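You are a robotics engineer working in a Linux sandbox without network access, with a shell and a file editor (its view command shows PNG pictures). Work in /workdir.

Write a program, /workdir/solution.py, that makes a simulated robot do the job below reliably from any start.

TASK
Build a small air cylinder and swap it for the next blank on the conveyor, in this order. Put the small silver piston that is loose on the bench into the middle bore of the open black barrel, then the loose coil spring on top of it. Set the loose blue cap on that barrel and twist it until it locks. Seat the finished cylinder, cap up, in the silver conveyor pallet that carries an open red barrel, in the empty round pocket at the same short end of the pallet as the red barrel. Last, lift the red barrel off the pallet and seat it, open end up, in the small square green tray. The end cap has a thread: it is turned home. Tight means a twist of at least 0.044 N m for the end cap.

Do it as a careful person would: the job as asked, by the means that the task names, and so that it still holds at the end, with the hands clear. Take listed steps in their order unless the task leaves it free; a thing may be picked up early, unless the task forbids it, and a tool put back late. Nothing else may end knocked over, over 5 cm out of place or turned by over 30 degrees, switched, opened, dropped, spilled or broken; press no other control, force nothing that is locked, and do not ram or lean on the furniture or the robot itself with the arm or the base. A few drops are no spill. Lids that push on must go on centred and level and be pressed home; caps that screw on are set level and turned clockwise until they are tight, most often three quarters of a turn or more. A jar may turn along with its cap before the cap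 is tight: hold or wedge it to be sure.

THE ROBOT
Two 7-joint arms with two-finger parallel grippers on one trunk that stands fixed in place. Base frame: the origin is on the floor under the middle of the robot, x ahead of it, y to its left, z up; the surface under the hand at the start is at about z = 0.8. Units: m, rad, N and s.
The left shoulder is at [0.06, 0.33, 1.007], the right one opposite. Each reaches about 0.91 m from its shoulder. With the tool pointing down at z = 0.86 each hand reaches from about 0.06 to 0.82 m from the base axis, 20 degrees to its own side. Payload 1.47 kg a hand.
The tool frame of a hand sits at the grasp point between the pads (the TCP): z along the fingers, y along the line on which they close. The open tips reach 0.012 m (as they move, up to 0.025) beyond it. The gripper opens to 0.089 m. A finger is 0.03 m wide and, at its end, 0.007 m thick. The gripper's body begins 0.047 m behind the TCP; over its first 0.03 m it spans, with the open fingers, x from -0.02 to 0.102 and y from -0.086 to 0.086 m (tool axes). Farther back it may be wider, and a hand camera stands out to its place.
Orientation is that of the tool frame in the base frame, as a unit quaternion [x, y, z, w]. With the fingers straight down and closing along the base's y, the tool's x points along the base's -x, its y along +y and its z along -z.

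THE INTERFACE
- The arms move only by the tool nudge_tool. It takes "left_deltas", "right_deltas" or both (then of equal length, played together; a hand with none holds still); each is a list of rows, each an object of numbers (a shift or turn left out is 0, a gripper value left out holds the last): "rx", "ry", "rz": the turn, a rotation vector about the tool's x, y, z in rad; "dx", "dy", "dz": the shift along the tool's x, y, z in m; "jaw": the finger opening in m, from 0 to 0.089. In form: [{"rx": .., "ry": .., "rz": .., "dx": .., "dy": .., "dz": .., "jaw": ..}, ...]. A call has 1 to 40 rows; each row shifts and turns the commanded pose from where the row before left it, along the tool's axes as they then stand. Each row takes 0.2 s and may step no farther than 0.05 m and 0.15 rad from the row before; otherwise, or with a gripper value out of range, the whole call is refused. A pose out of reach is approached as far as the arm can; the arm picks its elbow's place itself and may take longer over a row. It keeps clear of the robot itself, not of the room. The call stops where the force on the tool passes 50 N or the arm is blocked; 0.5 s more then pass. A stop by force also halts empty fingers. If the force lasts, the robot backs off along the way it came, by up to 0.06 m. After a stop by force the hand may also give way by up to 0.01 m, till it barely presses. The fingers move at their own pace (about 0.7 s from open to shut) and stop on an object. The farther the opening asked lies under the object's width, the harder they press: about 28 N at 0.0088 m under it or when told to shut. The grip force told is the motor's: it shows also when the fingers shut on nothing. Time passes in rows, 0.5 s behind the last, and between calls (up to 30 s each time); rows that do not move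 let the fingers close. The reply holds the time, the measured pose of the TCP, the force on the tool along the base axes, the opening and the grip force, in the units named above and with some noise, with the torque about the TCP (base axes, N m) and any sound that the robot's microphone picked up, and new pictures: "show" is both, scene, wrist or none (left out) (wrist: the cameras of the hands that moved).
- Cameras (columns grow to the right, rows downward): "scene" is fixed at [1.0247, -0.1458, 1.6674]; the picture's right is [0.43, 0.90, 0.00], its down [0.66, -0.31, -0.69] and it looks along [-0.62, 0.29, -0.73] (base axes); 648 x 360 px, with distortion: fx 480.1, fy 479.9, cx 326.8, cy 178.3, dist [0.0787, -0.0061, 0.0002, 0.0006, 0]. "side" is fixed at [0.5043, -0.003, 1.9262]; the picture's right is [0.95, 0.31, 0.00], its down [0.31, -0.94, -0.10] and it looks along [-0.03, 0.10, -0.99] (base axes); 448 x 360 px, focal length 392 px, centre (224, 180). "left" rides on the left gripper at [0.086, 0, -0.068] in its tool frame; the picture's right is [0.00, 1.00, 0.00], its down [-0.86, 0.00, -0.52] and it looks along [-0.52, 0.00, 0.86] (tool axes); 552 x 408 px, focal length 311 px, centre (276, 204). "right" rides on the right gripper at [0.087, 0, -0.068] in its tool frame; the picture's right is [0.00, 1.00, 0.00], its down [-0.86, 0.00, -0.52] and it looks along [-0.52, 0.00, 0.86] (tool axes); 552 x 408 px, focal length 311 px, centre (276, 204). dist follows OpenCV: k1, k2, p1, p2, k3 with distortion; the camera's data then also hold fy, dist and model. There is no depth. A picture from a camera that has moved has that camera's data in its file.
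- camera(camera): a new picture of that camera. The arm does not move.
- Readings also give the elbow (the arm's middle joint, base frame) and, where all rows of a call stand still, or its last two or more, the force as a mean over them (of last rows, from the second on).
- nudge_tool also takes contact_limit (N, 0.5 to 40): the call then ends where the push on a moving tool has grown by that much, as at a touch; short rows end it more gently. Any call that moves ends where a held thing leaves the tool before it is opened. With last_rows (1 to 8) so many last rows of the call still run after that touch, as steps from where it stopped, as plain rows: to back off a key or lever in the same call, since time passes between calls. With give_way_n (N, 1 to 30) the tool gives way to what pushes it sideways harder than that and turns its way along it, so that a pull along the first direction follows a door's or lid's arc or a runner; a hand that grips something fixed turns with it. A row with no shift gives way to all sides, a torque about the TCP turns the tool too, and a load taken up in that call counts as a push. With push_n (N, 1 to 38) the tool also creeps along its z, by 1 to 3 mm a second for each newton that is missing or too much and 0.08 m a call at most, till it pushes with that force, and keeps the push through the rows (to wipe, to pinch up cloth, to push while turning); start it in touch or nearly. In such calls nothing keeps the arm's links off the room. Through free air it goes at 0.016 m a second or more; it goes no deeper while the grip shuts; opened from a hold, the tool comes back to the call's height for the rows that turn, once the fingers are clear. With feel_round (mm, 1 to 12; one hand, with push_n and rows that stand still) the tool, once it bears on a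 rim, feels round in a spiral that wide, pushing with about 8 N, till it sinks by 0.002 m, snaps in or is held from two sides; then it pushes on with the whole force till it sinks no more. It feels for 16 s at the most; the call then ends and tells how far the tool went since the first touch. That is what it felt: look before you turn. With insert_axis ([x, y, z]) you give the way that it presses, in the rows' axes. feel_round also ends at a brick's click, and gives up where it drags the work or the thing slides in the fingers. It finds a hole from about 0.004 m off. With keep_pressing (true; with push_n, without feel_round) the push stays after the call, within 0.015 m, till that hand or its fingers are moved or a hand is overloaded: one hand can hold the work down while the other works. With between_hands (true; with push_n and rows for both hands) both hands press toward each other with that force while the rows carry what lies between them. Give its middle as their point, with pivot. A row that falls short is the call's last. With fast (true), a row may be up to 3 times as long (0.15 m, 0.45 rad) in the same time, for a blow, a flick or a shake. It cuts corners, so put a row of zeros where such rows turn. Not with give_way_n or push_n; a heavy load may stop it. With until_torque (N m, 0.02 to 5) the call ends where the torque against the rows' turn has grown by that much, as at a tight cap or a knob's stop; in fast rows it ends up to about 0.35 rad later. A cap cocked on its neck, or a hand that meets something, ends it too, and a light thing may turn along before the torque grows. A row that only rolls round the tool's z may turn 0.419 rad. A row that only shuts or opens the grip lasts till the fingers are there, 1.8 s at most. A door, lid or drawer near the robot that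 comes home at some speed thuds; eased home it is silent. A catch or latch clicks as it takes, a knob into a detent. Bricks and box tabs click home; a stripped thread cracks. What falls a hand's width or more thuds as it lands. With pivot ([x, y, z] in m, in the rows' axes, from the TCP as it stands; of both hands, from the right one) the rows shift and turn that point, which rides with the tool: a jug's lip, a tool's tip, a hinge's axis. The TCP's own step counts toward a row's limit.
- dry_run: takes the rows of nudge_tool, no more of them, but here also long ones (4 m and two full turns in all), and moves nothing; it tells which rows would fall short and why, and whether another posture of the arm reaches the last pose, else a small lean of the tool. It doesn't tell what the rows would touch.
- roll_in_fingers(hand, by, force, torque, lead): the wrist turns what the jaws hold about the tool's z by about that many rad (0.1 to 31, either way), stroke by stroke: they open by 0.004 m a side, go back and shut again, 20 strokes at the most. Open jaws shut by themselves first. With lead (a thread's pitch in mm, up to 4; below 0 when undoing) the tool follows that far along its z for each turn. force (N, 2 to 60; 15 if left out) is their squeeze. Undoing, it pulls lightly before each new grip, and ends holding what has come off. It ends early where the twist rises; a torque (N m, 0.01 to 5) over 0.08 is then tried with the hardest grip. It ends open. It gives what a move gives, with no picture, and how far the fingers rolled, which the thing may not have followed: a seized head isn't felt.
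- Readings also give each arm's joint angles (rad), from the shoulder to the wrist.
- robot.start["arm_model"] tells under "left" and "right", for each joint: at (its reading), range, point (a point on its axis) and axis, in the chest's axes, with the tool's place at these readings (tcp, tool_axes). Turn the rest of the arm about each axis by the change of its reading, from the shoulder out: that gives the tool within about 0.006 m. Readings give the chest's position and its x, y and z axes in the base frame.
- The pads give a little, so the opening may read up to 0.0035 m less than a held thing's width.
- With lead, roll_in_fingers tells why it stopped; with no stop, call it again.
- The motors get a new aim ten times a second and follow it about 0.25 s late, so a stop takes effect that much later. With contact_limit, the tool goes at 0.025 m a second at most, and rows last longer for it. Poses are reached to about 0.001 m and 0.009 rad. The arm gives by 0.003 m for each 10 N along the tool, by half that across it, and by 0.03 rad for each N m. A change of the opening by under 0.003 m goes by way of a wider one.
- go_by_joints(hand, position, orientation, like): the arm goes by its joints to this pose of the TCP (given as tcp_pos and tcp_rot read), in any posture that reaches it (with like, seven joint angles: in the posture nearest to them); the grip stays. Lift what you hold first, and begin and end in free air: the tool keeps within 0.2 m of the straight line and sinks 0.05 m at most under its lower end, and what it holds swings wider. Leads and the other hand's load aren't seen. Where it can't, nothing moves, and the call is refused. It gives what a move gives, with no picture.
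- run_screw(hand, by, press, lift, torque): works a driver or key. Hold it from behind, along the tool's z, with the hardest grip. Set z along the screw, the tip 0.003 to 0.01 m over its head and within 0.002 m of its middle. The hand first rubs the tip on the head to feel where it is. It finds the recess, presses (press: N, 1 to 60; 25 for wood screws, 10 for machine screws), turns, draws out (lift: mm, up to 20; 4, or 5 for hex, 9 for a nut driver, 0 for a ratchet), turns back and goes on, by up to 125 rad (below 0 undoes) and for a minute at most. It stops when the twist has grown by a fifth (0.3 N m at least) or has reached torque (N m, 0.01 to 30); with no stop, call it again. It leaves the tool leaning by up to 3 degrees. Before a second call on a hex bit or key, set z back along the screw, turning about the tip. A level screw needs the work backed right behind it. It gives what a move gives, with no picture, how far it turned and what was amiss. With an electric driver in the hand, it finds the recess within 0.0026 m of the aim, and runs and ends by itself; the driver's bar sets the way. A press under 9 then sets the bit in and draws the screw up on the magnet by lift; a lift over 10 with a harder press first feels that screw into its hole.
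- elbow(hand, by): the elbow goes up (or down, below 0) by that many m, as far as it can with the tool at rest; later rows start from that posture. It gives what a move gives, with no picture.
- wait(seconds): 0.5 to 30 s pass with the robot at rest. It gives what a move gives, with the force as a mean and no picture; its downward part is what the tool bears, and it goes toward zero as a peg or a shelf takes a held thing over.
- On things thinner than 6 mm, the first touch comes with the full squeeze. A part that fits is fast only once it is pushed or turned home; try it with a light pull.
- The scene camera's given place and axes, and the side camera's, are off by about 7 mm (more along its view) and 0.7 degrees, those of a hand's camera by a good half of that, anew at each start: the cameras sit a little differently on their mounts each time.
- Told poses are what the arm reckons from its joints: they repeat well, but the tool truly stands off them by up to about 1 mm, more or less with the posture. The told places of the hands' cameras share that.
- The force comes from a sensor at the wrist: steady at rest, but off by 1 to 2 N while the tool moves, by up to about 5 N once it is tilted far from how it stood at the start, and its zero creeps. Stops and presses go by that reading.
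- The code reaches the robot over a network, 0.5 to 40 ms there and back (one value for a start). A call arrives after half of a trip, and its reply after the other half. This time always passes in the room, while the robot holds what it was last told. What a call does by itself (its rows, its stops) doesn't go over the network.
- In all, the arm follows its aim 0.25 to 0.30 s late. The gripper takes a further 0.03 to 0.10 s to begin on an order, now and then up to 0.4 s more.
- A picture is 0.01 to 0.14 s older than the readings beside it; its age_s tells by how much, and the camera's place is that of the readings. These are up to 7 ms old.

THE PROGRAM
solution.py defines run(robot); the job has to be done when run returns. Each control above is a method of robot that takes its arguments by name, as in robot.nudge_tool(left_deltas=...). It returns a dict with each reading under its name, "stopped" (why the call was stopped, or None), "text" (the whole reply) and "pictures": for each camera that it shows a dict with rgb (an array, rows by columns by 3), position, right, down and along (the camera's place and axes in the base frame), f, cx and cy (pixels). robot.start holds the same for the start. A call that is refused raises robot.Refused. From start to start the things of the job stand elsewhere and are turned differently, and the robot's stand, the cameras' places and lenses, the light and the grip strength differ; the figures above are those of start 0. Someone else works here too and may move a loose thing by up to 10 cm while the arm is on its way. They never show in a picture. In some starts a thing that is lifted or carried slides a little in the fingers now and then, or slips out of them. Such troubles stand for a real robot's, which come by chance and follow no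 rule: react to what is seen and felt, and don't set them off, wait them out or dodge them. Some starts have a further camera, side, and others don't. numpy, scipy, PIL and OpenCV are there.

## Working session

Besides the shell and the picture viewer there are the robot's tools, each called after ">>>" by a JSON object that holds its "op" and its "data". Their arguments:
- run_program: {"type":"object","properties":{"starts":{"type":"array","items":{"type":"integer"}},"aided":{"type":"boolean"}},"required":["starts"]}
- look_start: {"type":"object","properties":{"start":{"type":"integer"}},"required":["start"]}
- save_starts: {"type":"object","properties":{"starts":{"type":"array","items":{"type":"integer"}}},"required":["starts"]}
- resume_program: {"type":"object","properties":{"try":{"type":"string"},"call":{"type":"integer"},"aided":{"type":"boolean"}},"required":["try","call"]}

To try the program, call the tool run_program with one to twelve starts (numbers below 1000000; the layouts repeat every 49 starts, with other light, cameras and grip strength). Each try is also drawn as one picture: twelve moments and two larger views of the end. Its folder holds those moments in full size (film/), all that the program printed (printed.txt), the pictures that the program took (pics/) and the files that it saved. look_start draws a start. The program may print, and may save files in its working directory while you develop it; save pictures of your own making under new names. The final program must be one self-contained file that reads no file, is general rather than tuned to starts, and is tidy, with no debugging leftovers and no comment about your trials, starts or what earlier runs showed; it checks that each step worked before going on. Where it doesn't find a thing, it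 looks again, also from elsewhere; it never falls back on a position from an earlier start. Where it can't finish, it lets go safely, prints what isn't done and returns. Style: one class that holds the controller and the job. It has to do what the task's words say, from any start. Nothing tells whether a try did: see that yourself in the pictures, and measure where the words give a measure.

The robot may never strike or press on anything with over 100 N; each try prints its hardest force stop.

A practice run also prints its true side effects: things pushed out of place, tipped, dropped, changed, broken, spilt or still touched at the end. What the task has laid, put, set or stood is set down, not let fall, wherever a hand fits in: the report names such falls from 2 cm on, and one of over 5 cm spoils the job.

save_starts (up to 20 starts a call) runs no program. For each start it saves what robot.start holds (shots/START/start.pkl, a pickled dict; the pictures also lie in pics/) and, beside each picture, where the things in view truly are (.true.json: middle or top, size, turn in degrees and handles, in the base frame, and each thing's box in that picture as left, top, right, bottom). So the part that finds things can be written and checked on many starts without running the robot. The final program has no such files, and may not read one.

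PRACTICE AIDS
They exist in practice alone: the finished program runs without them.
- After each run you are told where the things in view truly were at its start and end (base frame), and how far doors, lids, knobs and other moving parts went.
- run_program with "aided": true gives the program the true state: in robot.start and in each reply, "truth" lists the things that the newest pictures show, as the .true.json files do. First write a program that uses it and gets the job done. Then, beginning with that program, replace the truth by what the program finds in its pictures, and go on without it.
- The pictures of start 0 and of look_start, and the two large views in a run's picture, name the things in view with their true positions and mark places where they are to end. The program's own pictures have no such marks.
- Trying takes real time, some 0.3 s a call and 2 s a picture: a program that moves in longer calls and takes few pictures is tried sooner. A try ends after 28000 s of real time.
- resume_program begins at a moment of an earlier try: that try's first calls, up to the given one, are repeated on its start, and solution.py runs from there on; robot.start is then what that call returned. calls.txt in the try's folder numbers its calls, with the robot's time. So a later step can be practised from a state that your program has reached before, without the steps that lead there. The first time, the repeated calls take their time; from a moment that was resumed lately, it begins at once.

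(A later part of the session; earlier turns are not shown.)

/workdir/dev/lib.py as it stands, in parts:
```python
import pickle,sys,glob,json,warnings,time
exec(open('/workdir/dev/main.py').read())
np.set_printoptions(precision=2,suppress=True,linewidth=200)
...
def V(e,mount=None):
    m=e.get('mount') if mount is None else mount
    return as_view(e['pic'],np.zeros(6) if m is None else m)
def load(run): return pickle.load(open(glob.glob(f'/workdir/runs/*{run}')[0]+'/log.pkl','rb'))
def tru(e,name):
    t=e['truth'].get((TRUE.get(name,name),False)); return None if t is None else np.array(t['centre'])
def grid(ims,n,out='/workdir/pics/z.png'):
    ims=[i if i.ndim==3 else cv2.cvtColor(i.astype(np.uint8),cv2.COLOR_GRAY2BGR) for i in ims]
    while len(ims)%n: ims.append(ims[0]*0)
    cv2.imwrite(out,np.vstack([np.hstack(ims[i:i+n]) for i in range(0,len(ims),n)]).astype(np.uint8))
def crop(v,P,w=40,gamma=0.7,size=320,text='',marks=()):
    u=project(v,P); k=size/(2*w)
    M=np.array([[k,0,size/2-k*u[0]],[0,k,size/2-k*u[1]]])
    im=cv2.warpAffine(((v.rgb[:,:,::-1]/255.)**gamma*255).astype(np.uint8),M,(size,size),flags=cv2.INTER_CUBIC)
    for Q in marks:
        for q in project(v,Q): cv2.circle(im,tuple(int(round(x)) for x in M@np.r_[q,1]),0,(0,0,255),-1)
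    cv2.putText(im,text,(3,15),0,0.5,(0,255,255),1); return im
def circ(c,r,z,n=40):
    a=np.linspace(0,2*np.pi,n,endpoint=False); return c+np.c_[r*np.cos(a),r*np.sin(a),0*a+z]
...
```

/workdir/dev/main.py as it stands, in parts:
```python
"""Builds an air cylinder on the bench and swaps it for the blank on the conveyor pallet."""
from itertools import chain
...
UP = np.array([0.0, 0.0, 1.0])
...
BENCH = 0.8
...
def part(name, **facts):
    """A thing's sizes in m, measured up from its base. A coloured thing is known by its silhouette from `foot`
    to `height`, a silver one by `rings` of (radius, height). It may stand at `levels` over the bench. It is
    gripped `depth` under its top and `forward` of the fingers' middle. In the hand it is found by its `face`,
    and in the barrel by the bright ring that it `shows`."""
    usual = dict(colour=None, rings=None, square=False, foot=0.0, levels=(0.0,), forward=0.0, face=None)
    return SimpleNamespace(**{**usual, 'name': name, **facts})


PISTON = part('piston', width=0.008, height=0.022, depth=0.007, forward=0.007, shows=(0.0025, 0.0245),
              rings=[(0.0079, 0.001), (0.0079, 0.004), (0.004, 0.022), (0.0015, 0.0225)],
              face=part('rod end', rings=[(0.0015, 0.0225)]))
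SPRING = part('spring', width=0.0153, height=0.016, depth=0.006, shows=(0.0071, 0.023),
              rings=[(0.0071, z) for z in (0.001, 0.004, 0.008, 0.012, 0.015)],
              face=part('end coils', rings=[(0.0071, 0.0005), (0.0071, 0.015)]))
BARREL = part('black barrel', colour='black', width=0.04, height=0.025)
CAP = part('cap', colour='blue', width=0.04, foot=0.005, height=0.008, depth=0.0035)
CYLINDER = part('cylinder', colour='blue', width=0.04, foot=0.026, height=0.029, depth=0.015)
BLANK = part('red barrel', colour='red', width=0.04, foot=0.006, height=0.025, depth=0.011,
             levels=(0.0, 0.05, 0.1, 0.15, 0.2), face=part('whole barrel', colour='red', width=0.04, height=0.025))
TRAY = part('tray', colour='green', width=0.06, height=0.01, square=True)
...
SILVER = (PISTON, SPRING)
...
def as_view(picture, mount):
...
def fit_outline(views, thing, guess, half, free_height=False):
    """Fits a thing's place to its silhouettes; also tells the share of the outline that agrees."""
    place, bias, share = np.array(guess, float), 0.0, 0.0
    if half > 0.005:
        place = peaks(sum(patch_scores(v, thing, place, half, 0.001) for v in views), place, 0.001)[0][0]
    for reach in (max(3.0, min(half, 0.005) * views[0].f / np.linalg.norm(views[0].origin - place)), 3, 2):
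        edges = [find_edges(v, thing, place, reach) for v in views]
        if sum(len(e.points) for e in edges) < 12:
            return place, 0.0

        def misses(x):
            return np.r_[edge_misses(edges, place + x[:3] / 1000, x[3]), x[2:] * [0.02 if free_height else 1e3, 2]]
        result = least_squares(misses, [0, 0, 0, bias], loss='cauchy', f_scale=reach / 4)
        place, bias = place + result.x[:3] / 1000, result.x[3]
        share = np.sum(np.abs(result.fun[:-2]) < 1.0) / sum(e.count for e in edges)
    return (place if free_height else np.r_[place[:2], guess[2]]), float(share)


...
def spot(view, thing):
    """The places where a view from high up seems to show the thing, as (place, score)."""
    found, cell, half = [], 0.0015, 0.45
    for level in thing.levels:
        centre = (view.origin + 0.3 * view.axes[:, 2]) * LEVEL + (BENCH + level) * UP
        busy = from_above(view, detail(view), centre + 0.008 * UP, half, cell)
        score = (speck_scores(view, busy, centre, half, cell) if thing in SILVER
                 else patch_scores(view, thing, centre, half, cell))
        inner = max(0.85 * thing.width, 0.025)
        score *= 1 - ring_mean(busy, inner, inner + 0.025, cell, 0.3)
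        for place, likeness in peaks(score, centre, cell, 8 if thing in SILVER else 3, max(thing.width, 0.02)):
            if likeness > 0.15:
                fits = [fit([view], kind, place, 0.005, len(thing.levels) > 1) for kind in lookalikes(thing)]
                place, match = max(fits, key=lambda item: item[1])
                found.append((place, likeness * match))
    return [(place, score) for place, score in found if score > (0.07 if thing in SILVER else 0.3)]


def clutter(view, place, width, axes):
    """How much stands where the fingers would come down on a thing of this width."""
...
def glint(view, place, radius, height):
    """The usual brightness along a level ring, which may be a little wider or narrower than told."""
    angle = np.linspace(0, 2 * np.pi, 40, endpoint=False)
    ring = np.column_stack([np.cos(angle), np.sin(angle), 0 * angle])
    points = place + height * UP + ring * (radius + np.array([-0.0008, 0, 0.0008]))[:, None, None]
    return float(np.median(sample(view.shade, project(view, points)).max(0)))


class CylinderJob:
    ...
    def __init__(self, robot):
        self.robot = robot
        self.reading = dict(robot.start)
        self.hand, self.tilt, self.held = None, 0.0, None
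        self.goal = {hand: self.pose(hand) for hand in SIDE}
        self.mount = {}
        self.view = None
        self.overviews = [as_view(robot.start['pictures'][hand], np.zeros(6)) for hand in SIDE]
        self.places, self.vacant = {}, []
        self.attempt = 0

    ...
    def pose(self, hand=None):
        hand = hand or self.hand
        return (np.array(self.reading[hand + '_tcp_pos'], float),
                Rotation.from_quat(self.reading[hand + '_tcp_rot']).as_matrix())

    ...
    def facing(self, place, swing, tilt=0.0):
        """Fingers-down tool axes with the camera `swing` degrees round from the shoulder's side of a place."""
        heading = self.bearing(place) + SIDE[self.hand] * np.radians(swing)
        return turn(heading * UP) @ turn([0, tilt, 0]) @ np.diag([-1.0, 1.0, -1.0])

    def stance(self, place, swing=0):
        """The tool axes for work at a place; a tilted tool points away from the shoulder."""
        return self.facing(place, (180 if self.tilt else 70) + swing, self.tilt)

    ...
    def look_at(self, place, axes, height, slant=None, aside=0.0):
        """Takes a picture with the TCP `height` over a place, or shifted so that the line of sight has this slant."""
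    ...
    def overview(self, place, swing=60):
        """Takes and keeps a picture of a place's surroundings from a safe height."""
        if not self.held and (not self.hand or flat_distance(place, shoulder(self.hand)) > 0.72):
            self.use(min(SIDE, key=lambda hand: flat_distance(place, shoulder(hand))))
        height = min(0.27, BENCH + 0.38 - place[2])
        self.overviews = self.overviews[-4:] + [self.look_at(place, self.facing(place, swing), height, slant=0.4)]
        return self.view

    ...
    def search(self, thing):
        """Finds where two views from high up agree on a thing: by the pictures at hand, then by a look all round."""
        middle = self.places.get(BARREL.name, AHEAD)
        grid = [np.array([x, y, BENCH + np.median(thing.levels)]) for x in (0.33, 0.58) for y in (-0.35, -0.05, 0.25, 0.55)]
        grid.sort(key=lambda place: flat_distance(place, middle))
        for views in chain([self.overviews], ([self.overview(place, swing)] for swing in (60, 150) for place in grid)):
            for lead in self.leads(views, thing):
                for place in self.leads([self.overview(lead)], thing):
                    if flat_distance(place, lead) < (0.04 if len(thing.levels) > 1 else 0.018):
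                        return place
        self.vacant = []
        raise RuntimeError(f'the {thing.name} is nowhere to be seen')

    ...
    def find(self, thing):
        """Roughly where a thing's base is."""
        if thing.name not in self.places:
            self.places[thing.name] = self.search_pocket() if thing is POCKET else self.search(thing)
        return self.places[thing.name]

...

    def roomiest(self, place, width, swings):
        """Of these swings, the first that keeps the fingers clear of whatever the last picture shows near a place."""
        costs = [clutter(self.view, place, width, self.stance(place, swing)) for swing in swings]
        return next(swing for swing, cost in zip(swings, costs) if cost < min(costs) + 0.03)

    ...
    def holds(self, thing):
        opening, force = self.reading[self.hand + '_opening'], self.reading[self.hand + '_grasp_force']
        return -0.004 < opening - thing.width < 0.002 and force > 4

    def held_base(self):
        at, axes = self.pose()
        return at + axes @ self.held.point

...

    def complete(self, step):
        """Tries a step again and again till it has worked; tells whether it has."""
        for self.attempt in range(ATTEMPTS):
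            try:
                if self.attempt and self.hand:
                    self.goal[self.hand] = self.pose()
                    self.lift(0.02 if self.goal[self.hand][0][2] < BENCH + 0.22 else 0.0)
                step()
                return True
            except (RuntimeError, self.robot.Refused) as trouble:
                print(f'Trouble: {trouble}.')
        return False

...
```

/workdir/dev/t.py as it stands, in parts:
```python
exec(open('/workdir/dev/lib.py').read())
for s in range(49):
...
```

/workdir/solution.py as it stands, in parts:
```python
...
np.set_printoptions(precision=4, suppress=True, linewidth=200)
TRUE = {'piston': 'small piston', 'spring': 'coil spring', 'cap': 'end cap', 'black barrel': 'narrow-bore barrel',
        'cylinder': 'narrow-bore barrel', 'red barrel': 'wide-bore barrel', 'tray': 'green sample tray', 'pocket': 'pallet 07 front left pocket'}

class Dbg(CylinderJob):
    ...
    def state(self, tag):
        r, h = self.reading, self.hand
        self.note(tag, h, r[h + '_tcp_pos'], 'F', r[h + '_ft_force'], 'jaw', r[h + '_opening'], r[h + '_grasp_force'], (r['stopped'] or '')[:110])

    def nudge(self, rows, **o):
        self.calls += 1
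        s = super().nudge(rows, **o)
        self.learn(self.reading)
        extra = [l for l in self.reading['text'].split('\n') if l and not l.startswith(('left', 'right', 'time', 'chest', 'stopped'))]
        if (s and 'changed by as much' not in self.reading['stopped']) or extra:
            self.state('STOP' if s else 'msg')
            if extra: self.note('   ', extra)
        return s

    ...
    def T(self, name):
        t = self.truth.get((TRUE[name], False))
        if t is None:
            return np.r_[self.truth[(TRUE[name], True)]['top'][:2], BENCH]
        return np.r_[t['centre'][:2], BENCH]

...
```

```bash
cd /workdir; df -h . | tail -1; ls runs/017_start2/pics | head -20; ls runs/017_start2/pics/*.png | wc -l; du -sh runs/017_start2; python - <<'EOF'
s=open('/workdir/dev/main.py').read()
s=s.replace("""    usual = dict(colour=None, rings=None, square=False, foot=0.0, levels=(0.0,), forward=0.0, face=None)""",
"""    usual = dict(colour=None, rings=None, square=False, foot=0.0, levels=(0.0,), least=0.36, forward=0.0, face=None)""")
s=s.replace('''to `height`, a silver one by `rings` of (radius, height). It may stand at `levels` over the bench. It is
    gripped `depth` under its top and `forward` of the fingers' middle. In the hand it is found by its `face`,
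    and in the barrel by the bright ring that it `shows`."""''','''to `height`, a silver one by `rings` of (radius, height). It may stand at `levels` over the bench, and from
    afar it scores at `least` so much. It is gripped `depth` under its top and `forward` of the fingers' middle.
    In the hand it is found by its `face`, and in the barrel by the bright ring that it `shows`."""''')
s=s.replace("forward=0.007, shows=","forward=0.007, least=0.07, shows=").replace("depth=0.006, shows=","depth=0.006, least=0.07, shows=")
s=s.replace("height=0.025, depth=0.011,\n","height=0.025, depth=0.011, least=0.2,\n")
s=s.replace("if score > (0.07 if thing in SILVER else 0.3)]","if score > thing.least]")
s=s.replace("""        self.overviews = self.overviews[-4:] + [self.look_at(place, self.facing(place, swing), height, slant=0.4)]
""","""        self.overviews.append(self.look_at(place, self.facing(place, swing), height, slant=0.4))
""")
s=s.replace("""                        return place
        self.vacant = []""","""                        return place
                self.vacant.append(lead)
        self.vacant, self.overviews = [], []""")
s=s.replace("for views in chain([self.overviews], (","for views in chain([self.overviews[:2] + self.overviews[2:][-6:]], (")
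open('/workdir/dev/main.py','w').write(s)
EOF
cat > dev/dbg.py <<'EOF'


import pickle, sys
np.set_printoptions(precision=4, suppress=True, linewidth=200)
TRUE = {'piston': 'small piston', 'spring': 'coil spring', 'cap': 'end cap', 'black barrel': 'narrow-bore barrel',
        'cylinder': 'narrow-bore barrel', 'red barrel': 'wide-bore barrel', 'tray': 'green sample tray', 'pocket': 'pallet 07 front left pocket'}
FITS = []
_fit, _fit_mount, _print, _clutter = fit, fit_mount, print, clutter


def fit(views, thing, *a, **k):
    r = _fit(views, thing, *a, **k); FITS.append((thing.name, round(float(r[1]), 2))); return r


def fit_mount(*a):
    r = _fit_mount(*a); JOB.note('mount', (r[0] * 1000).round(1), r[1], r[2]); return r


def print(*a):
    _print(*a); JOB.note('PRINT', *a)


def mm(v):
    return (np.array(v) * 1000).round(1)


class Dbg(CylinderJob):
    def __init__(self, robot):
        self.out = open('say.txt', 'w'); self.log = []; self.truth = {}; self.calls = 0
        super().__init__(robot)
        self.learn(robot.start)

    def learn(self, r):
        for t in r.get('truth', []) or []:
            self.truth[(t['name'], 'top' in t)] = t

    def note(self, *a):
        _print('%6.1f' % self.reading['time_s'], *[np.round(x, 4) if isinstance(x, (float, np.ndarray)) else x for x in a], file=self.out, flush=True)

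    def state(self, tag):
        r, h = self.reading, self.hand
        self.note(tag, 'call', self.calls, h, r[h + '_tcp_pos'], 'F', r[h + '_ft_force'], 'jaw', r[h + '_opening'], r[h + '_grasp_force'], (r['stopped'] or '')[:130])

    def nudge(self, rows, **o):
        self.calls += 1
        try:
            return super().nudge(rows, **o)
        finally:
            extra = [l for l in self.reading['text'].split('\n') if l and not l.startswith(('left', 'right', 'time', 'chest', 'stopped'))]
            st = self.reading['stopped']
            if (st and 'changed by as much' not in st and 'torque grew' not in st) or extra:
                self.state('STOP' if st else 'msg')
                if extra: self.note('   ', extra)

    def look(self):
        self.calls += 1
        r = self.robot.camera(camera=self.hand); self.learn(r)
        pic = r['pictures'][self.hand]
        f, names = sys._getframe(1), []
        while f and f.f_code.co_name != 'complete':
            if f.f_code.co_name not in names + ['look_at', '<listcomp>', '<genexpr>', '<lambda>', 'find']: names.append(f.f_code.co_name)
            f = f.f_back
        tag = '<'.join(names[:3])
        self.log.append(dict(tag=tag, call=self.calls, hand=self.hand, pic={k: v for k, v in pic.items() if k != 'rgb'}, truth=dict(self.truth), mount=self.mount.get(self.hand), pose=self.pose(),
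                             held=self.held and (self.held.thing.name, self.held.point.copy()), jaw=self.reading[self.hand + '_opening']))
        t = self.held and self.truth.get((TRUE[self.held.thing.name], False))
        if t:
            at, now = self.pose()
            t = mm(now.T @ (np.array(t['centre']) - self.held_base() - self.held.thing.height / 2 * UP)), t['tilt']
        self.note('look', len(self.log) - 1, tag, 'call', self.calls, *(('slid', *t) if t else ()))
        self.view = as_view(pic, self.mount.get(self.hand, np.zeros(6)))
        return self.view

    def off(self, thing, p):
        t = self.truth.get((TRUE[thing.name], False)) or self.truth.get((TRUE[thing.name], True))
        return ('off', mm((p - np.array(t.get('centre') or t['top']))[:2]), 'tilt', t.get('tilt')) if t else ()

    def leads(self, views, thing):
        r = super().leads(views, thing)
        self.note('   leads', thing.name, [p.round(3).tolist() for p in r], *(self.off(thing, r[0]) if r else ())); return r

    def locate(self, thing, swing=0):
        self.find(thing); FITS.clear(); p = None
        try:
            p = super().locate(thing, swing); return p
        finally:
            self.note('   located', thing.name, p, FITS[:2], *(self.off(thing, p) if p is not None else ()))

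    def seen_shift(self):
        r = super().seen_shift(); self.note('   in hand', mm(r[0]), r[1]); return r

    def roomiest(self, place, width, swings):
        r = super().roomiest(place, width, swings)
        if r != swings[0]: self.note('   roomiest', r, [round(clutter(self.view, place, width, self.stance(place, s)), 2) for s in swings])
        return r

    def centre(self, place, axes):
        n = self.calls; super().centre(place, axes); self.note('   centred in', self.calls - n, mm((self.held_base() - place)[:2]))

    def lower(self, distance, force, step=0.001):
        r = super().lower(distance, force, step)
        if self.held and (r or step == 0.001): self.note('   PECK', self.held.thing.name, r, 'z', mm(self.held_base()[2] - BENCH), 'F', self.reading[self.hand + '_ft_force'], 'call', self.calls)
        return r

    def touch_top(self, *a):
        r = super().touch_top(*a); self.note('   top', r * 1000); return r

    def twist(self, *a):
        r = super().twist(*a); self.note('   twist', np.degrees(r), self.pose()[0], self.reading[self.hand + '_moment']); return r

    def in_bore(self, thing):
        r = super().in_bore(thing); b = self.places[BARREL.name]
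        self.note('   in bore', r, glint(self.view, b, *thing.shows) - glint(self.view, b, 0.0105, 0.023)); return r

    def pick(self, thing):
        super().pick(thing); self.state('PICKED ' + thing.name)

    def complete(self, step):
        self.note('STEP', 'call', self.calls, self.hand); return super().complete(step)

    def save(self):
        pickle.dump(self.log, open('log.pkl', 'wb'))


def run(robot):
    global JOB
    JOB = Dbg(robot)
    try:
        JOB.run()
    except Exception:
        import traceback; JOB.note(traceback.format_exc())
    finally:
        JOB.save()
EOF
cat dev/main.py dev/dbg.py > solution.py; python -c "import solution"
```

```text
/dev/vda        252G  2.3G   79G   3% /
000_left.json
000_left.png
000_right.json
000_right.png
000_scene.json
000_scene.png
000_side.json
000_side.png
004_right.json
004_right.png
006_right.json
006_right.png
008_right.json
008_right.png
011_right.json
011_right.png
013_right.json
013_right.png
016_right.json
016_right.png
69
67M	runs/017_start2
```

>>> {"op": "run_program", "data": {"starts": [2,16], "aided": true}}

```text
start 2: the program ran to its end; ended at 307 s after 220 calls; force stops 0; side effects: none; picture: runs/018_start2/film.png
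truly, at the start (base frame, m): small piston middle [0.439, 0.017, 0.811], turned 80.0 degrees; barrel black top [0.416, -0.062, 0.802], turned 36.0 degrees; coil spring middle [0.336, -0.036, 0.808], turned -86.0 degrees; narrow-bore barrel middle [0.416, -0.062, 0.812], turned 73.0 degrees; pallet 07 front left pocket top [0.711, 0.274, 0.965], turned -90.0 degrees; wide-bore barrel middle [0.711, 0.208, 0.977], turned -80.0 degrees; green sample tray top [0.553, -0.208, 0.804], turned -36.0 degrees; end cap middle [0.389, -0.2, 0.804], turned -90.0 degrees
truly, at the end (base frame, m): small piston middle [0.711, 0.274, 0.978], turned 143.0 degrees; barrel black top [0.711, 0.274, 0.967], turned 74.0 degrees; narrow-bore barrel middle [0.711, 0.274, 0.977], turned 111.0 degrees; pallet 07 front left pocket top [0.711, 0.274, 0.965], turned -90.0 degrees; wide-bore barrel middle [0.552, -0.208, 0.816], turned -117.0 degrees; green sample tray top [0.553, -0.208, 0.804], turned -36.0 degrees; cap feed button middle [0.555, -0.541, 0.854], slid to -0.0 (shut 0.0, open 0.003); spring feed button middle [0.555, -0.589, 0.854], slid to -0.0 (shut 0.0, open 0.003); belt stop button middle [0.555, -0.493, 0.854], slid to -0.0 (shut 0.0, open 0.003); belt start button middle [0.555, -0.445, 0.854], slid to -0.0 (shut 0.0, open 0.003)
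truly, parts that move: left data plug front screw turns from 0 (shut) to 720 (open) degrees: 0 at the start, 0 to 0 on the way, 0 at the end; breaker box door turns from 0 (shut) to 100 (open) degrees: 0 at the start, 0 to 0 on the way, 0 at the end; belt start button slides from 0 (shut) to 3 (open) mm: -0 at the start, -0 to -0 on the way, -0 at the end; right data plug front screw turns from 0 (shut) to 720 (open) degrees: 0 at the start, 0 to 0 on the way, 0 at the end; main switch turns from 0 (shut) to 90 (open) degrees: 90 at the start, 90 to 90 on the way, 90 at the end; belt stop button slides from 0 (shut) to 3 (open) mm: -0 at the start, -0 to -0 on the way, -0 at the end; cap feed button slides from 0 (shut) to 3 (open) mm: -0 at the start, -0 to -0 on the way, -0 at the end; belt direction switch turns from 0 (shut) to 90 (open) degrees: 0 at the start, 0 to 0 on the way, 0 at the end
Trouble: that is the spring, not the piston.
The job is done.

start 16: the program ran to its end; ended at 297 s after 220 calls; force stops 0; side effects: none; picture: runs/018_start16/film.png
truly, at the start (base frame, m): small piston middle [0.312, 0.255, 0.811], turned 172.0 degrees; barrel black top [0.336, 0.32, 0.802], turned 56.0 degrees; coil spring middle [0.396, 0.293, 0.808], turned 5.0 degrees; narrow-bore barrel middle [0.336, 0.32, 0.812], turned 93.0 degrees; pallet 07 front left pocket top [0.344, 0.732, 0.965], turned -45.0 degrees; wide-bore barrel middle [0.391, 0.685, 0.977], turned -35.0 degrees; green sample tray top [0.392, 0.434, 0.804], turned 103.0 degrees; workpiece pallet middle [0.407, 0.748, 0.951], turned -45.0 degrees; left data plug front screw middle [0.515, 0.531, 0.864], turned to 0.0 degrees (shut 0.0, open 720.0); green sample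 tray middle [0.392, 0.434, 0.805], turned 103.0 degrees; relay module middle [0.493, 0.427, 0.821], turned -33.0 degrees; left data plug middle [0.532, 0.548, 0.856], turned -45.0 degrees; left data plug back screw middle [0.549, 0.565, 0.864], turned to 0.0 degrees (shut 0.0, open 720.0)
truly, at the end (base frame, m): small piston middle [0.344, 0.733, 0.978], turned -122.0 degrees; barrel black top [0.344, 0.733, 0.967], turned 108.0 degrees; narrow-bore barrel middle [0.344, 0.733, 0.977], turned 145.0 degrees; pallet 07 front left pocket top [0.344, 0.732, 0.965], turned -45.0 degrees; wide-bore barrel middle [0.392, 0.433, 0.816], turned -125.0 degrees; green sample tray top [0.392, 0.434, 0.804], turned 103.0 degrees; end cap middle [0.344, 0.733, 0.99], turned 21.0 degrees; workpiece pallet middle [0.407, 0.748, 0.951], turned -45.0 degrees; left data plug front screw middle [0.515, 0.531, 0.864], turned to 0.0 degrees (shut 0.0, open 720.0); left data plug back screw middle [0.549, 0.565, 0.864], turned to 0.0 degrees (shut 0.0, open 720.0); left data plug middle [0.532, 0.548, 0.856], turned -45.0 degrees; green sample tray middle [0.392, 0.434, 0.805], turned 103.0 degrees; relay module middle [0.493, 0.427, 0.821], turned -33.0 degrees
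truly, parts that move: left data plug front screw turns from 0 (shut) to 720 (open) degrees: 0 at the start, 0 to 0 on the way, 0 at the end; left data plug back screw turns from 0 (shut) to 720 (open) degrees: 0 at the start, 0 to 0 on the way, 0 at the end; circuit breaker turns from 0 (shut) to 50 (open) degrees: 50 at the start, 50 to 50 on the way, 50 at the end; breaker box door turns from 0 (shut) to 100 (open) degrees: 0 at the start, 0 to 0 on the way, 0 at the end; belt start button slides from 0 (shut) to 3 (open) mm: -0 at the start, -0 to -0 on the way, -0 at the end; right data plug front screw turns from 0 (shut) to 720 (open) degrees: 0 at the start, 0 to 0 on the way, 0 at the end; main switch turns from 0 (shut) to 90 (open) degrees: 90 at the start, 90 to 90 on the way, 90 at the end; pallet stop slides from 0 (shut) to 28 (open) mm: -0 at the start, -0 to -0 on the way, -0 at the end
The job is done.
```

```bash
cd /workdir; python - <<'EOF'
s=open('dev/lib.py').read()
s=s.replace("def load(run): return pickle.load(open(glob.glob(f'/workdir/runs/*{run}')[0]+'/log.pkl','rb'))",
'''def load(run):
    d=sorted(glob.glob(f'/workdir/runs/*{run}'))[-1]; L=pickle.load(open(d+'/log.pkl','rb'))
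    fs=[f for f in sorted(glob.glob(d+'/pics/*.png'),key=lambda f:int(f.split('/')[-1].split('_')[0])) if '/000_' not in f]
    for e,f in zip(L,fs[-len(L):]):
        if 'rgb' not in e['pic']: e['pic']['rgb']=cv2.imread(f)[:,:,::-1].copy()
    return L''')
open('dev/lib.py','w').write(s)
EOF
cut -c1-170 runs/018_start2/say.txt | grep -v "look .* calibrate"
```

```text
   0.0 STEP call 0 None
   0.0    leads black barrel [[0.414, -0.053, 0.8]] off [-2.2  9. ] tilt 0
   7.5 look 0 overview<search<use_hand_for call 3
   7.5    leads black barrel [[0.412, -0.061, 0.8]] off [-3.9  1.2] tilt 0
   7.5    leads piston [[0.332, -0.035, 0.8], [0.435, 0.024, 0.8], [0.354, 0.202, 0.8]] off [-106.7  -51.5] tilt 0
   9.9 look 1 overview<search<use_hand_for call 5
   9.9    leads piston [[0.33, -0.036, 0.8], [0.432, 0.017, 0.8]] off [-108.6  -52.6] tilt 0
  23.0 mount [ 1.7  4.4 -5.6 -0.7 -2.9  3.8] [ 0.4159 -0.0614  0.8   ] 0.9238
  25.1 look 7 locate<pick<take_for call 18
  28.1 look 8 locate<pick<take_for call 20
  29.5 look 9 locate<pick<take_for call 22
  29.5    located piston None [('piston', 0.24), ('spring', 0.41)]
  29.5 PRINT Trouble: that is the spring, not the piston.
  30.8    leads piston [[0.435, 0.024, 0.8], [0.354, 0.202, 0.8], [0.4, 0.384, 0.8]] off [-3.7  7.5] tilt 0
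  34.7 look 10 overview<search<use_hand_for call 26
  34.7    leads piston [[0.437, 0.017, 0.8]] off [-2.4 -0.5] tilt 0
  40.0 look 11 locate<pick<take_for call 29
  43.0 look 12 locate<pick<take_for call 31
  44.4 look 13 locate<pick<take_for call 33
  44.4    located piston [0.4387 0.0174 0.8   ] [('piston', 0.34), ('spring', 0.24)] off [-0.3  0.4] tilt 0
  52.4 PICKED piston call 38 right [0.4421, 0.0113, 0.87] F [0.1, -0.4, -0.3] jaw 0.0075 26.0 
  55.0 look 14 locate<insert<load call 41 slid [-0.3 -0.6 -0.2] 0
  55.0    located black barrel [ 0.4156 -0.0611  0.8   ] [('black barrel', 0.98)] off [-0.4  0.9] tilt 0
  55.0    in hand [0.8 0.2 0. ] 0.90036315
  58.6    centred in 0 [-0.2  0.1]
  62.8    PECK piston True z 10.1 F [-0.2, -0.7, 0.5] call 45
  66.9 look 15 locate<in_bore<load call 49
  66.9    located black barrel [ 0.4154 -0.0617  0.8   ] [('black barrel', 0.98)] off [-0.6  0.3] tilt 0
  66.9    in bore True 1.288
  66.9 STEP call 49 right
  69.7 look 16 locate<pick<take_for call 51
  72.7 look 17 locate<pick<take_for call 53
  74.1 look 18 locate<pick<take_for call 55
  74.1    located spring [ 0.3352 -0.0346  0.8   ] [('piston', 0.23), ('spring', 0.4)] off [-0.8  1.4] tilt 0
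  80.0 look 19 pick<take_for<load call 60 slid [-1.2 -0.   0. ] 0
  80.0    in hand [-0.8  0.1 -0. ] 0.44658712
  81.2 PICKED spring call 61 right [0.3341, -0.0358, 0.8653] F [0.1, -0.2, -0.2] jaw 0.0151 25.5 
  84.2 look 20 locate<insert<load call 64 slid [-2.1 -0.4  0.1] 0
  84.2    located black barrel [ 0.4153 -0.0618  0.8   ] [('black barrel', 0.99)] off [-0.7  0.2] tilt 0
  84.2    in hand [-1.1  0.4 -0. ] 0.48703745
  91.3    centred in 3 [ 0.  -0.1]
  94.5    PECK spring True z 15.2 F [0.1, -0.4, 0.9] call 71
  98.7 look 21 locate<in_bore<load call 75
  98.7    located black barrel [ 0.415  -0.0617  0.8   ] [('black barrel', 0.99)] off [-1.   0.3] tilt 0
  98.7    in bore True 0.8831
  98.7 STEP call 75 right
  98.7    leads cap [[0.387, -0.188, 0.8]] off [-2.4 12. ] tilt 0
 102.5 look 22 overview<search<use_hand_for call 78
 102.5    leads cap [[0.389, -0.2, 0.8]] off [0.3 0. ] tilt 0
 105.8 look 23 locate<pick<take_for call 81
 105.8    located cap [ 0.389  -0.1994  0.8   ] [('cap', 1.0)] off [-0.   0.6] tilt 0
 110.8    top 0.5364
 117.2 PICKED cap call 89 right [0.3886, -0.1998, 0.8589] F [0.0, -0.3, -0.2] jaw 0.04 25.5 
 120.1 look 24 locate<set_cap call 92 slid [ 0.  -0.4  0.1] 0
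 120.1    located black barrel [ 0.4154 -0.0615  0.8   ] [('black barrel', 0.96)] off [-0.6  0.5] tilt 0
 121.8 look 25 locate<insert<set_cap call 94 slid [-0.  -0.3  0.1] 0
 121.8    located black barrel [ 0.4155 -0.0615  0.8   ] [('black barrel', 0.96)] off [-0.5  0.5] tilt 0
 121.8    in hand [0.5 0.2 0. ] 0.8889
 128.9    centred in 3 [-0.1  0.1]
 130.4    PECK cap True z 25.3 F [0.2, -0.6, 0.2] call 101
 133.8 look 26 locate<insert<set_cap call 105 slid [-1.4 -0.3  0.1] 0
 133.8    located black barrel [ 0.4157 -0.0614  0.8   ] [('black barrel', 0.96)] off [-0.3  0.6] tilt 0
 133.8    in hand [0.2 0.1 0. ] 0.8611
 144.4    centred in 5 [0.1 0.2]
 146.1    PECK cap True z 25.3 F [0.4, -0.4, 0.5] call 115
 149.5 look 27 locate<insert<set_cap call 119 slid [-0.7 -0.4  0.4] 0
 149.5    located black barrel [ 0.4159 -0.0614  0.8   ] [('black barrel', 0.94)] off [-0.1  0.6] tilt 0
 149.5    in hand [-0.1 -0.1 -0. ] 0.8472
 154.3    centred in 1 [ 0.2 -0. ]
 156.5    PECK cap True z 21.9 F [0.3, -0.3, 0.7] call 124
 159.3 STEP call 126 right
 161.7 look 28 locate<tighten call 128
 161.7    located cylinder [ 0.4152 -0.0615  0.8   ] [('cylinder', 1.0)] off [0.2 0.5] tilt 0
 166.8    top 0.8364
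 174.4    twist 47.7513 [ 0.4188 -0.059   0.8543] [0.08, 0.06, 0.0]
 176.5    twist 0.7057 [ 0.4212 -0.0569  0.8543] [0.08, 0.06, 0.0]
 177.7 STEP call 134 right
 177.7    leads red barrel [[0.723, 0.213, 0.956], [0.837, 0.224, 0.879], [0.734, 0.231, 0.941]] off [11.7  4.7] tilt 0
 191.6 look 29 overview<search<use_hand_for call 140
 191.6    leads red barrel [[0.711, 0.212, 0.956], [0.752, 0.23, 0.899], [0.799, 0.248, 0.832]] off [-0.2  4.2] tilt 0
 206.9 mount [-0.2  3.3 -3.   6.9 -8.1 -6.1] [ 0.4212 -0.0555  0.8   ] 0.9778
 212.2 look 35 locate<search_pocket<seat_cylinder call 157
 215.2 look 36 locate<search_pocket<seat_cylinder call 161
 215.2    located red barrel [0.7102 0.2094 0.9647] [('red barrel', 0.86)] off [-0.8  1.4] tilt 0
 217.4 look 37 search_pocket<seat_cylinder call 164
 223.4 look 38 locate<pick<seat_cylinder call 168
 223.4    located cylinder [ 0.4208 -0.0554  0.8   ] [('cylinder', 1.0)] off [-1.2  1.6] tilt 0
 231.0 PICKED cylinder call 173 left [0.4167, -0.05, 0.8674] F [0.2, -0.4, -0.3] jaw 0.04 25.1 
 238.7 look 39 locate<insert<seat call 177 slid [ 0.1 -0.2  2.9] 1
 238.7    located pocket [0.7099 0.2757 0.9647] [('pocket', 0.89)] off [-1.1  1.7] tilt None
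 238.7    in hand [ 0.7 -1.   0.4] 0.9861
 243.7    centred in 1 [0.2 0.1]
 247.2    PECK cylinder True z 165.0 F [0.4, -0.2, 0.6] call 182
 252.0 look 40 locate<seat<seat_cylinder call 187
 253.4 look 41 locate<seat<seat_cylinder call 189
 253.4    located cylinder [0.7097 0.2755 0.9639] [('cylinder', 1.0)] off [-1.3  1.5] tilt 0
 253.4 STEP call 189 left
 253.4    leads tray [[0.55, -0.207, 0.8]] off [-3.5  0.5] tilt 0
 262.9 look 42 overview<search<use_hand_for call 193
 262.9    leads tray [[0.553, -0.208, 0.8]] off [0.5 0. ] tilt 0
 270.9 look 43 locate<pick<take_for call 196
 272.3 look 44 locate<pick<take_for call 198
 272.3    located red barrel [0.7103 0.2093 0.9649] [('red barrel', 0.83)] off [-0.7  1.3] tilt 0
 279.5 PICKED red barrel call 203 left [0.7029, 0.2106, 1.0332] F [0.0, -0.2, -0.5] jaw 0.0395 25.1 
 286.6 look 45 locate<insert<seat call 207 slid [1.3 0.2 1. ] 0
 286.6    located tray [ 0.5519 -0.2062  0.8   ] [('tray', 0.78)] off [-1.1  1.8] tilt 0
 286.6    in hand [-0.1 -0.1 -0. ] 0.9048
 290.6    centred in 0 [-0.1 -0.2]
 294.5    PECK red barrel True z 4.0 F [0.4, 0.1, 0.6] call 211
 298.4 look 46 locate<seat<seat_blank call 215
 299.8 look 47 locate<seat<seat_blank call 217
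 299.8    located red barrel [ 0.5518 -0.2066  0.8036] [('red barrel', 0.81)] off [-0.2  1.4] tilt 0
 299.8 STEP call 217 left
 307.5 PRINT The job is done.
```

```bash
cd /workdir; cut -c1-170 runs/018_start16/say.txt | grep -v " look " ; cat > dev/t.py <<'EOF'
exec(open('/workdir/dev/lib.py').read())
for r in sys.argv[1:]:
  L=load(r)
  for i,e in enumerate(L):
    c,b=e['truth'].get(('end cap',False)),e['truth'].get(('narrow-bore barrel',False))
    if c and b and ('cap' in e['tag'] or 'tighten' in e['tag'] or 'cylinder' in e['tag']): print(r,i,e['tag'],c['centre'],c['yaw'],b['centre'],b['yaw'],(c['yaw']-b['yaw'])%120-120)
EOF
python dev/t.py 018_start16 018_start2
```

```text
   0.0 STEP call 0 None
   0.0    leads black barrel [[0.342, 0.318, 0.8]] off [ 5.9 -1.9] tilt 0
  15.3    leads black barrel [[0.335, 0.32, 0.8]] off [-1.4 -0.1] tilt 0
  15.3    leads piston [[0.308, 0.252, 0.8], [0.393, 0.296, 0.8], [0.418, 0.26, 0.8]] off [-3.8 -3.2] tilt 0
  17.5    leads piston [[0.31, 0.253, 0.8], [0.393, 0.291, 0.8]] off [-2.4 -2.3] tilt 0
  30.4 mount [ 0.4  0.5  5.8  0.7 -2.9 -3.5] [0.3361 0.3205 0.8   ] 0.969
  37.0    located piston [0.3115 0.2564 0.8   ] [('piston', 0.43), ('spring', 0.23)] off [-0.5  1.4] tilt 0
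  44.8 PICKED piston call 29 left [0.3152, 0.262, 0.8685] F [0.0, 0.2, -0.5] jaw 0.008 27.7 
  47.5    located black barrel [0.3361 0.3207 0.8   ] [('black barrel', 0.98)] off [0.1 0.7] tilt 0
  47.5    in hand [0.2 0.3 0. ] 0.75323266
  52.3    centred in 1 [-0.2  0. ]
  56.4    PECK piston True z 10.7 F [-0.2, -0.1, 0.1] call 37
  60.5    located black barrel [0.3347 0.3214 0.8   ] [('black barrel', 0.96)] off [-0.3  1.4] tilt 0
  60.5    in bore True 1.2494
  60.5 STEP call 41 left
  60.5    leads spring [[0.393, 0.296, 0.8], [0.418, 0.26, 0.8], [0.506, 0.915, 0.8]] off [-2.7  3.5] tilt 0
  64.7    leads spring [[0.397, 0.294, 0.8]] off [0.8 1. ] tilt 0
  74.4    located spring [0.3958 0.2933 0.8   ] [('piston', 0.26), ('spring', 0.46)] off [-0.2  0.3] tilt 0
  81.1    in hand [-0.4  0.5  0. ] 0.50177336
  82.3 PICKED spring call 57 left [0.3952, 0.2941, 0.8653] F [-0.1, 0.1, -0.4] jaw 0.0152 27.6 
  84.8    located black barrel [0.3349 0.3211 0.8   ] [('black barrel', 0.98)] off [-0.1  1.1] tilt 0
  84.8    in hand [-1.9  0.1 -0. ] 0.5429086
  89.6    centred in 1 [-0.2  0. ]
  91.3    PECK spring True z 22.8 F [0.0, 0.0, 0.3] call 65
  94.2    located black barrel [0.3348 0.3211 0.8   ] [('black barrel', 0.96)] off [-0.2  1.1] tilt 0
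  94.2    in hand [-0.4 -0.2 -0. ] 0.5724324
  97.8    centred in 0 [-0.1  0.2]
  99.7    PECK spring True z 22.7 F [-0.1, 0.0, 0.4] call 73
 102.6    located black barrel [0.3345 0.3211 0.8   ] [('black barrel', 0.99)] off [-0.5  1.1] tilt 0
 102.6    in hand [-0.9 -0.3  0. ] 0.56683546
 107.4    centred in 1 [-0.1 -0. ]
 109.1    PECK spring True z 22.8 F [0.2, 0.2, 0.3] call 82
 112.1    located black barrel [0.3346 0.3211 0.8   ] [('black barrel', 0.98)] off [-0.4  1.1] tilt 0
 112.1    in hand [0.  0.1 0. ] 0.5669859
 115.7    centred in 0 [0. 0.]
 117.5    PECK spring True z 22.6 F [0.3, 0.1, 0.3] call 90
 120.4    located black barrel [0.3346 0.3212 0.8   ] [('black barrel', 0.95)] off [-0.4  1.2] tilt 0
 120.4    in hand [-0.9  0.  -0. ] 0.5651185
 126.4    centred in 2 [0.2 0.1]
 129.3    PECK spring True z 15.5 F [0.3, -0.2, 0.1] call 100
 133.5    located black barrel [0.3337 0.3213 0.8   ] [('black barrel', 0.98)] off [-0.3  0.3] tilt 0
 133.5    in bore True 0.9001
 133.5 STEP call 104 left
 133.5    leads cap [[0.425, 0.254, 0.8]] off [-1.  1.] tilt 0
 137.5    leads cap [[0.425, 0.254, 0.8]] off [-0.8  1. ] tilt 0
 140.8    located cap [0.4256 0.2545 0.8   ] [('cap', 1.0)] off [-0.4  1.5] tilt 0
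 145.9    top 0.0364
 152.2 PICKED cap call 118 left [0.4254, 0.2546, 0.8582] F [-0.1, -0.2, -0.5] jaw 0.0391 24.8 
 155.1    located black barrel [0.3337 0.3211 0.8   ] [('black barrel', 0.98)] off [-0.3  0.1] tilt 0
 156.7    located black barrel [0.3337 0.3212 0.8   ] [('black barrel', 0.98)] off [-0.3  0.2] tilt 0
 156.7    in hand [0.2 0.4 0. ] 0.75
 161.5    centred in 1 [ 0.  -0.1]
 163.2    PECK cap True z 24.5 F [0.1, -0.1, -0.3] call 128
 166.5    located black barrel [0.3336 0.3212 0.8   ] [('black barrel', 0.99)] off [-0.4  1.2] tilt 0
 166.5    in hand [ 0.2  0.  -0. ] 0.6944
 172.5    centred in 2 [-0.1 -0.1]
 174.3    PECK cap True z 24.5 F [0.3, -0.2, 0.2] call 138
 177.4    located black barrel [0.3332 0.3212 0.8   ] [('black barrel', 0.98)] off [-0.8  1.2] tilt 0
 177.4    in hand [-0.3 -0.4 -0. ] 0.8333
 182.2    centred in 1 [-0.2 -0.2]
 184.8    PECK cap True z 21.2 F [0.2, 0.0, -0.1] call 147
 187.6 STEP call 149 left
 189.7    located cylinder [0.3328 0.3212 0.8   ] [('cylinder', 1.0)] off [-0.2  1.2] tilt 0
 196.7    top 0.7364
 203.9    twist 47.4892 [0.3381 0.3212 0.8542] [0.02, 0.07, -0.01]
 206.1    twist 0.9588 [0.3406 0.3213 0.8539] [0.03, 0.12, -0.01]
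 207.2 STEP call 157 left
 207.2    leads red barrel [[0.39, 0.691, 0.966]] off [-0.7  5.8] tilt 0
 214.2    leads red barrel [[0.39, 0.686, 0.965], [0.375, 0.737, 0.861]] off [-0.6  0.8] tilt 0
 218.0    located red barrel [0.3904 0.6858 0.9657] [('red barrel', 0.95)] off [-0.6  0.8] tilt 0
 223.9    located cylinder [0.3391 0.3213 0.8   ] [('cylinder', 1.0)] off [0.1 1.3] tilt 0
 231.5 PICKED cylinder call 174 left [0.3391, 0.3209, 0.8673] F [0.2, -0.2, -0.6] jaw 0.0396 27.1 
 239.4    located pocket [0.3433 0.7333 0.9657] [('pocket', 0.81)] off [-0.7  1.3] tilt None
 239.4    in hand [ 0.  -0.2  0. ] 0.7778
 245.4    centred in 2 [-0.1  0.2]
 248.8    PECK cylinder True z 165.3 F [0.2, -0.2, 0.1] call 184
 255.0    located cylinder [0.3437 0.7336 0.966 ] [('cylinder', 0.93)] off [-0.3  0.6] tilt 0
 255.0 STEP call 191 left
 255.0    leads tray [[0.39, 0.436, 0.8]] off [-2.2  2.1] tilt 0
 259.0    leads tray [[0.391, 0.436, 0.8]] off [-0.8  1.6] tilt 0
 263.1    located red barrel [0.3902 0.6862 0.9646] [('red barrel', 0.91)] off [-0.8  1.2] tilt 0
 263.1    roomiest 60 [0.53, 0.29, 0.16, 0.14, 0.28, 0.46]
 271.7 PICKED red barrel call 202 left [0.3902, 0.6857, 1.0326] F [0.3, -0.1, -1.0] jaw 0.04 27.5 
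 277.8    located tray [0.3911 0.4352 0.8   ] [('tray', 0.97)] off [-0.9  1.2] tilt 0
 277.8    in hand [-1.6  0.4 -0. ] 0.9048
 284.0    centred in 2 [0.  0.2]
 287.2    PECK red barrel True z 3.6 F [0.0, 0.1, 0.1] call 212
 292.5    located red barrel [0.3919 0.4346 0.8027] [('red barrel', 0.8)] off [-0.1  1.6] tilt 0
 292.5 STEP call 218 left
 297.2 PRINT The job is done.
018_start16 25 locate<set_cap [0.35, 0.365, 0.859] -34.0 [0.334, 0.321, 0.812] 92.0 -6.0
018_start16 26 locate<insert<set_cap [0.351, 0.365, 0.859] -34.0 [0.334, 0.321, 0.812] 92.0 -6.0
018_start16 27 locate<insert<set_cap [0.332, 0.368, 0.859] -10.0 [0.334, 0.32, 0.812] 92.0 -102.0
018_start16 28 locate<insert<set_cap [0.313, 0.363, 0.859] 13.0 [0.334, 0.32, 0.812] 92.0 -79.0
018_start16 29 locate<tighten [0.333, 0.32, 0.825] 13.0 [0.333, 0.32, 0.812] 92.0 -79.0
018_start16 31 locate<search_pocket<seat_cylinder [0.339, 0.32, 0.825] -36.0 [0.339, 0.32, 0.812] 88.0 -4.0
018_start16 32 locate<search_pocket<seat_cylinder [0.339, 0.32, 0.825] -36.0 [0.339, 0.32, 0.812] 88.0 -4.0
018_start16 33 search_pocket<seat_cylinder [0.339, 0.32, 0.825] -36.0 [0.339, 0.32, 0.812] 88.0 -4.0
018_start16 34 locate<pick<seat_cylinder [0.339, 0.32, 0.825] -36.0 [0.339, 0.32, 0.812] 88.0 -4.0
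018_start16 36 locate<seat<seat_cylinder [0.344, 0.733, 0.99] 21.0 [0.344, 0.733, 0.977] 145.0 -4.0
018_start16 37 locate<seat<seat_cylinder [0.344, 0.733, 0.99] 21.0 [0.344, 0.733, 0.977] 145.0 -4.0
018_start2 24 locate<set_cap [0.455, -0.088, 0.858] -75.0 [0.416, -0.062, 0.812] 73.0 -28.0
018_start2 25 locate<insert<set_cap [0.455, -0.088, 0.858] -75.0 [0.416, -0.062, 0.812] 73.0 -28.0
018_start2 26 locate<insert<set_cap [0.442, -0.103, 0.859] -99.0 [0.416, -0.062, 0.812] 73.0 -52.0
018_start2 27 locate<insert<set_cap [0.423, -0.109, 0.858] -122.0 [0.416, -0.062, 0.812] 73.0 -75.0
018_start2 28 locate<tighten [0.415, -0.062, 0.825] -122.0 [0.415, -0.062, 0.812] 73.0 -75.0
018_start2 30 calibrate<seat_cylinder [0.422, -0.057, 0.825] -171.0 [0.422, -0.057, 0.812] 69.0 -120.0
018_start2 31 calibrate<seat_cylinder [0.422, -0.057, 0.825] -171.0 [0.422, -0.057, 0.812] 69.0 -120.0
018_start2 32 calibrate<seat_cylinder [0.422, -0.057, 0.825] -171.0 [0.422, -0.057, 0.812] 69.0 -120.0
018_start2 33 calibrate<seat_cylinder [0.422, -0.057, 0.825] -171.0 [0.422, -0.057, 0.812] 69.0 -120.0
018_start2 34 calibrate<seat_cylinder [0.422, -0.057, 0.825] -171.0 [0.422, -0.057, 0.812] 69.0 -120.0
018_start2 35 locate<search_pocket<seat_cylinder [0.422, -0.057, 0.825] -171.0 [0.422, -0.057, 0.812] 69.0 -120.0
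018_start2 36 locate<search_pocket<seat_cylinder [0.422, -0.057, 0.825] -171.0 [0.422, -0.057, 0.812] 69.0 -120.0
018_start2 37 search_pocket<seat_cylinder [0.422, -0.057, 0.825] -171.0 [0.422, -0.057, 0.812] 69.0 -120.0
018_start2 38 locate<pick<seat_cylinder [0.422, -0.057, 0.825] -171.0 [0.422, -0.057, 0.812] 69.0 -120.0
018_start2 40 locate<seat<seat_cylinder [0.711, 0.274, 0.99] -129.0 [0.711, 0.274, 0.977] 111.0 -120.0
018_start2 41 locate<seat<seat_cylinder [0.711, 0.274, 0.99] -129.0 [0.711, 0.274, 0.977] 111.0 -120.0
```

```bash
cd /workdir; grep "slid" runs/018_start16/say.txt | head -8; cat > dev/t.py <<'EOF'
exec(open('/workdir/dev/lib.py').read())
ims=[]
for r in sys.argv[1:]:
  L=load(r)
  for i,e in enumerate(L):
    if e['held'] and e['held'][0]=='spring':
        v=V(e); at,ax=e['pose']
        if 'pick' in e['tag']: p0=e['held'][1]
        b=at+ax@p0
        ims.append(crop(v,b+0.008*UP,32,0.8,384,f'{r} {i}',[circ(b,0.0071,0.0005,16),circ(b,0.0071,0.0155,16)]))
        print(r,i,[((ax.T@(q-b))[:2]*1000,round(float(s),2)) for q,s in (fit([v],part('x',rings=rg),b,0.004) for rg in ([(0.0071,0.0005)],[(0.0071,0.0155)],SPRING.rings))])
grid(ims,4)
EOF
python dev/t.py 018_start16 018_start2
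```

```text
  47.5 look 10 locate<insert<load call 32 slid [ 1.1 -0.   0.3] 1
  81.1 look 16 pick<take_for<load call 56 slid [ 0.7 -0.2  0. ] 0
  84.8 look 17 locate<insert<load call 60 slid [-0.3 -0.  -0.6] 0
  94.2 look 18 locate<insert<load call 69 slid [2.4 0.1 0.1] 0
 102.6 look 19 locate<insert<load call 77 slid [ 1.8 -0.2 -0.6] 0
 112.1 look 20 locate<insert<load call 86 slid [ 2.8  0.6 -0.3] 0
 120.4 look 21 locate<insert<load call 94 slid [ 1.7  0.5 -0.5] 0
 155.1 look 25 locate<set_cap call 121 slid [ 1.5 -0.  -0.6] 0
018_start16 16 [(array([-4.03, -0.1 ]), 0.5), (array([0.18, 0.6 ]), 0.7), (array([-1.1 ,  0.08]), 0.48)]
018_start16 17 [(array([-2.12,  1.07]), 0.55), (array([-1.52,  0.06]), 0.61), (array([-1.83,  0.95]), 0.42)]
018_start16 18 [(array([-2.06,  0.93]), 0.59), (array([-1.51, -0.17]), 0.64), (array([-1.57, -0.04]), 0.44)]
018_start16 19 [(array([-2.5 ,  0.67]), 0.59), (array([-2.08, -0.5 ]), 0.63), (array([-2.1 ,  0.28]), 0.44)]
018_start16 20 [(array([-2.04,  0.7 ]), 0.58), (array([-1.52, -0.5 ]), 0.63), (array([-1.58,  0.19]), 0.44)]
018_start16 21 [(array([-2.42,  0.86]), 0.59), (array([-2.04, -0.4 ]), 0.64), (array([-2.08,  0.62]), 0.44)]
018_start2 19 [(array([-4.38,  0.02]), 0.44), (array([2.74, 0.43]), 0.64), (array([-2.08,  0.27]), 0.49)]
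018_start2 20 [(array([-4.86, -0.09]), 0.45), (array([2.26, 0.82]), 0.63), (array([-0.54,  0.61]), 0.48)]
```

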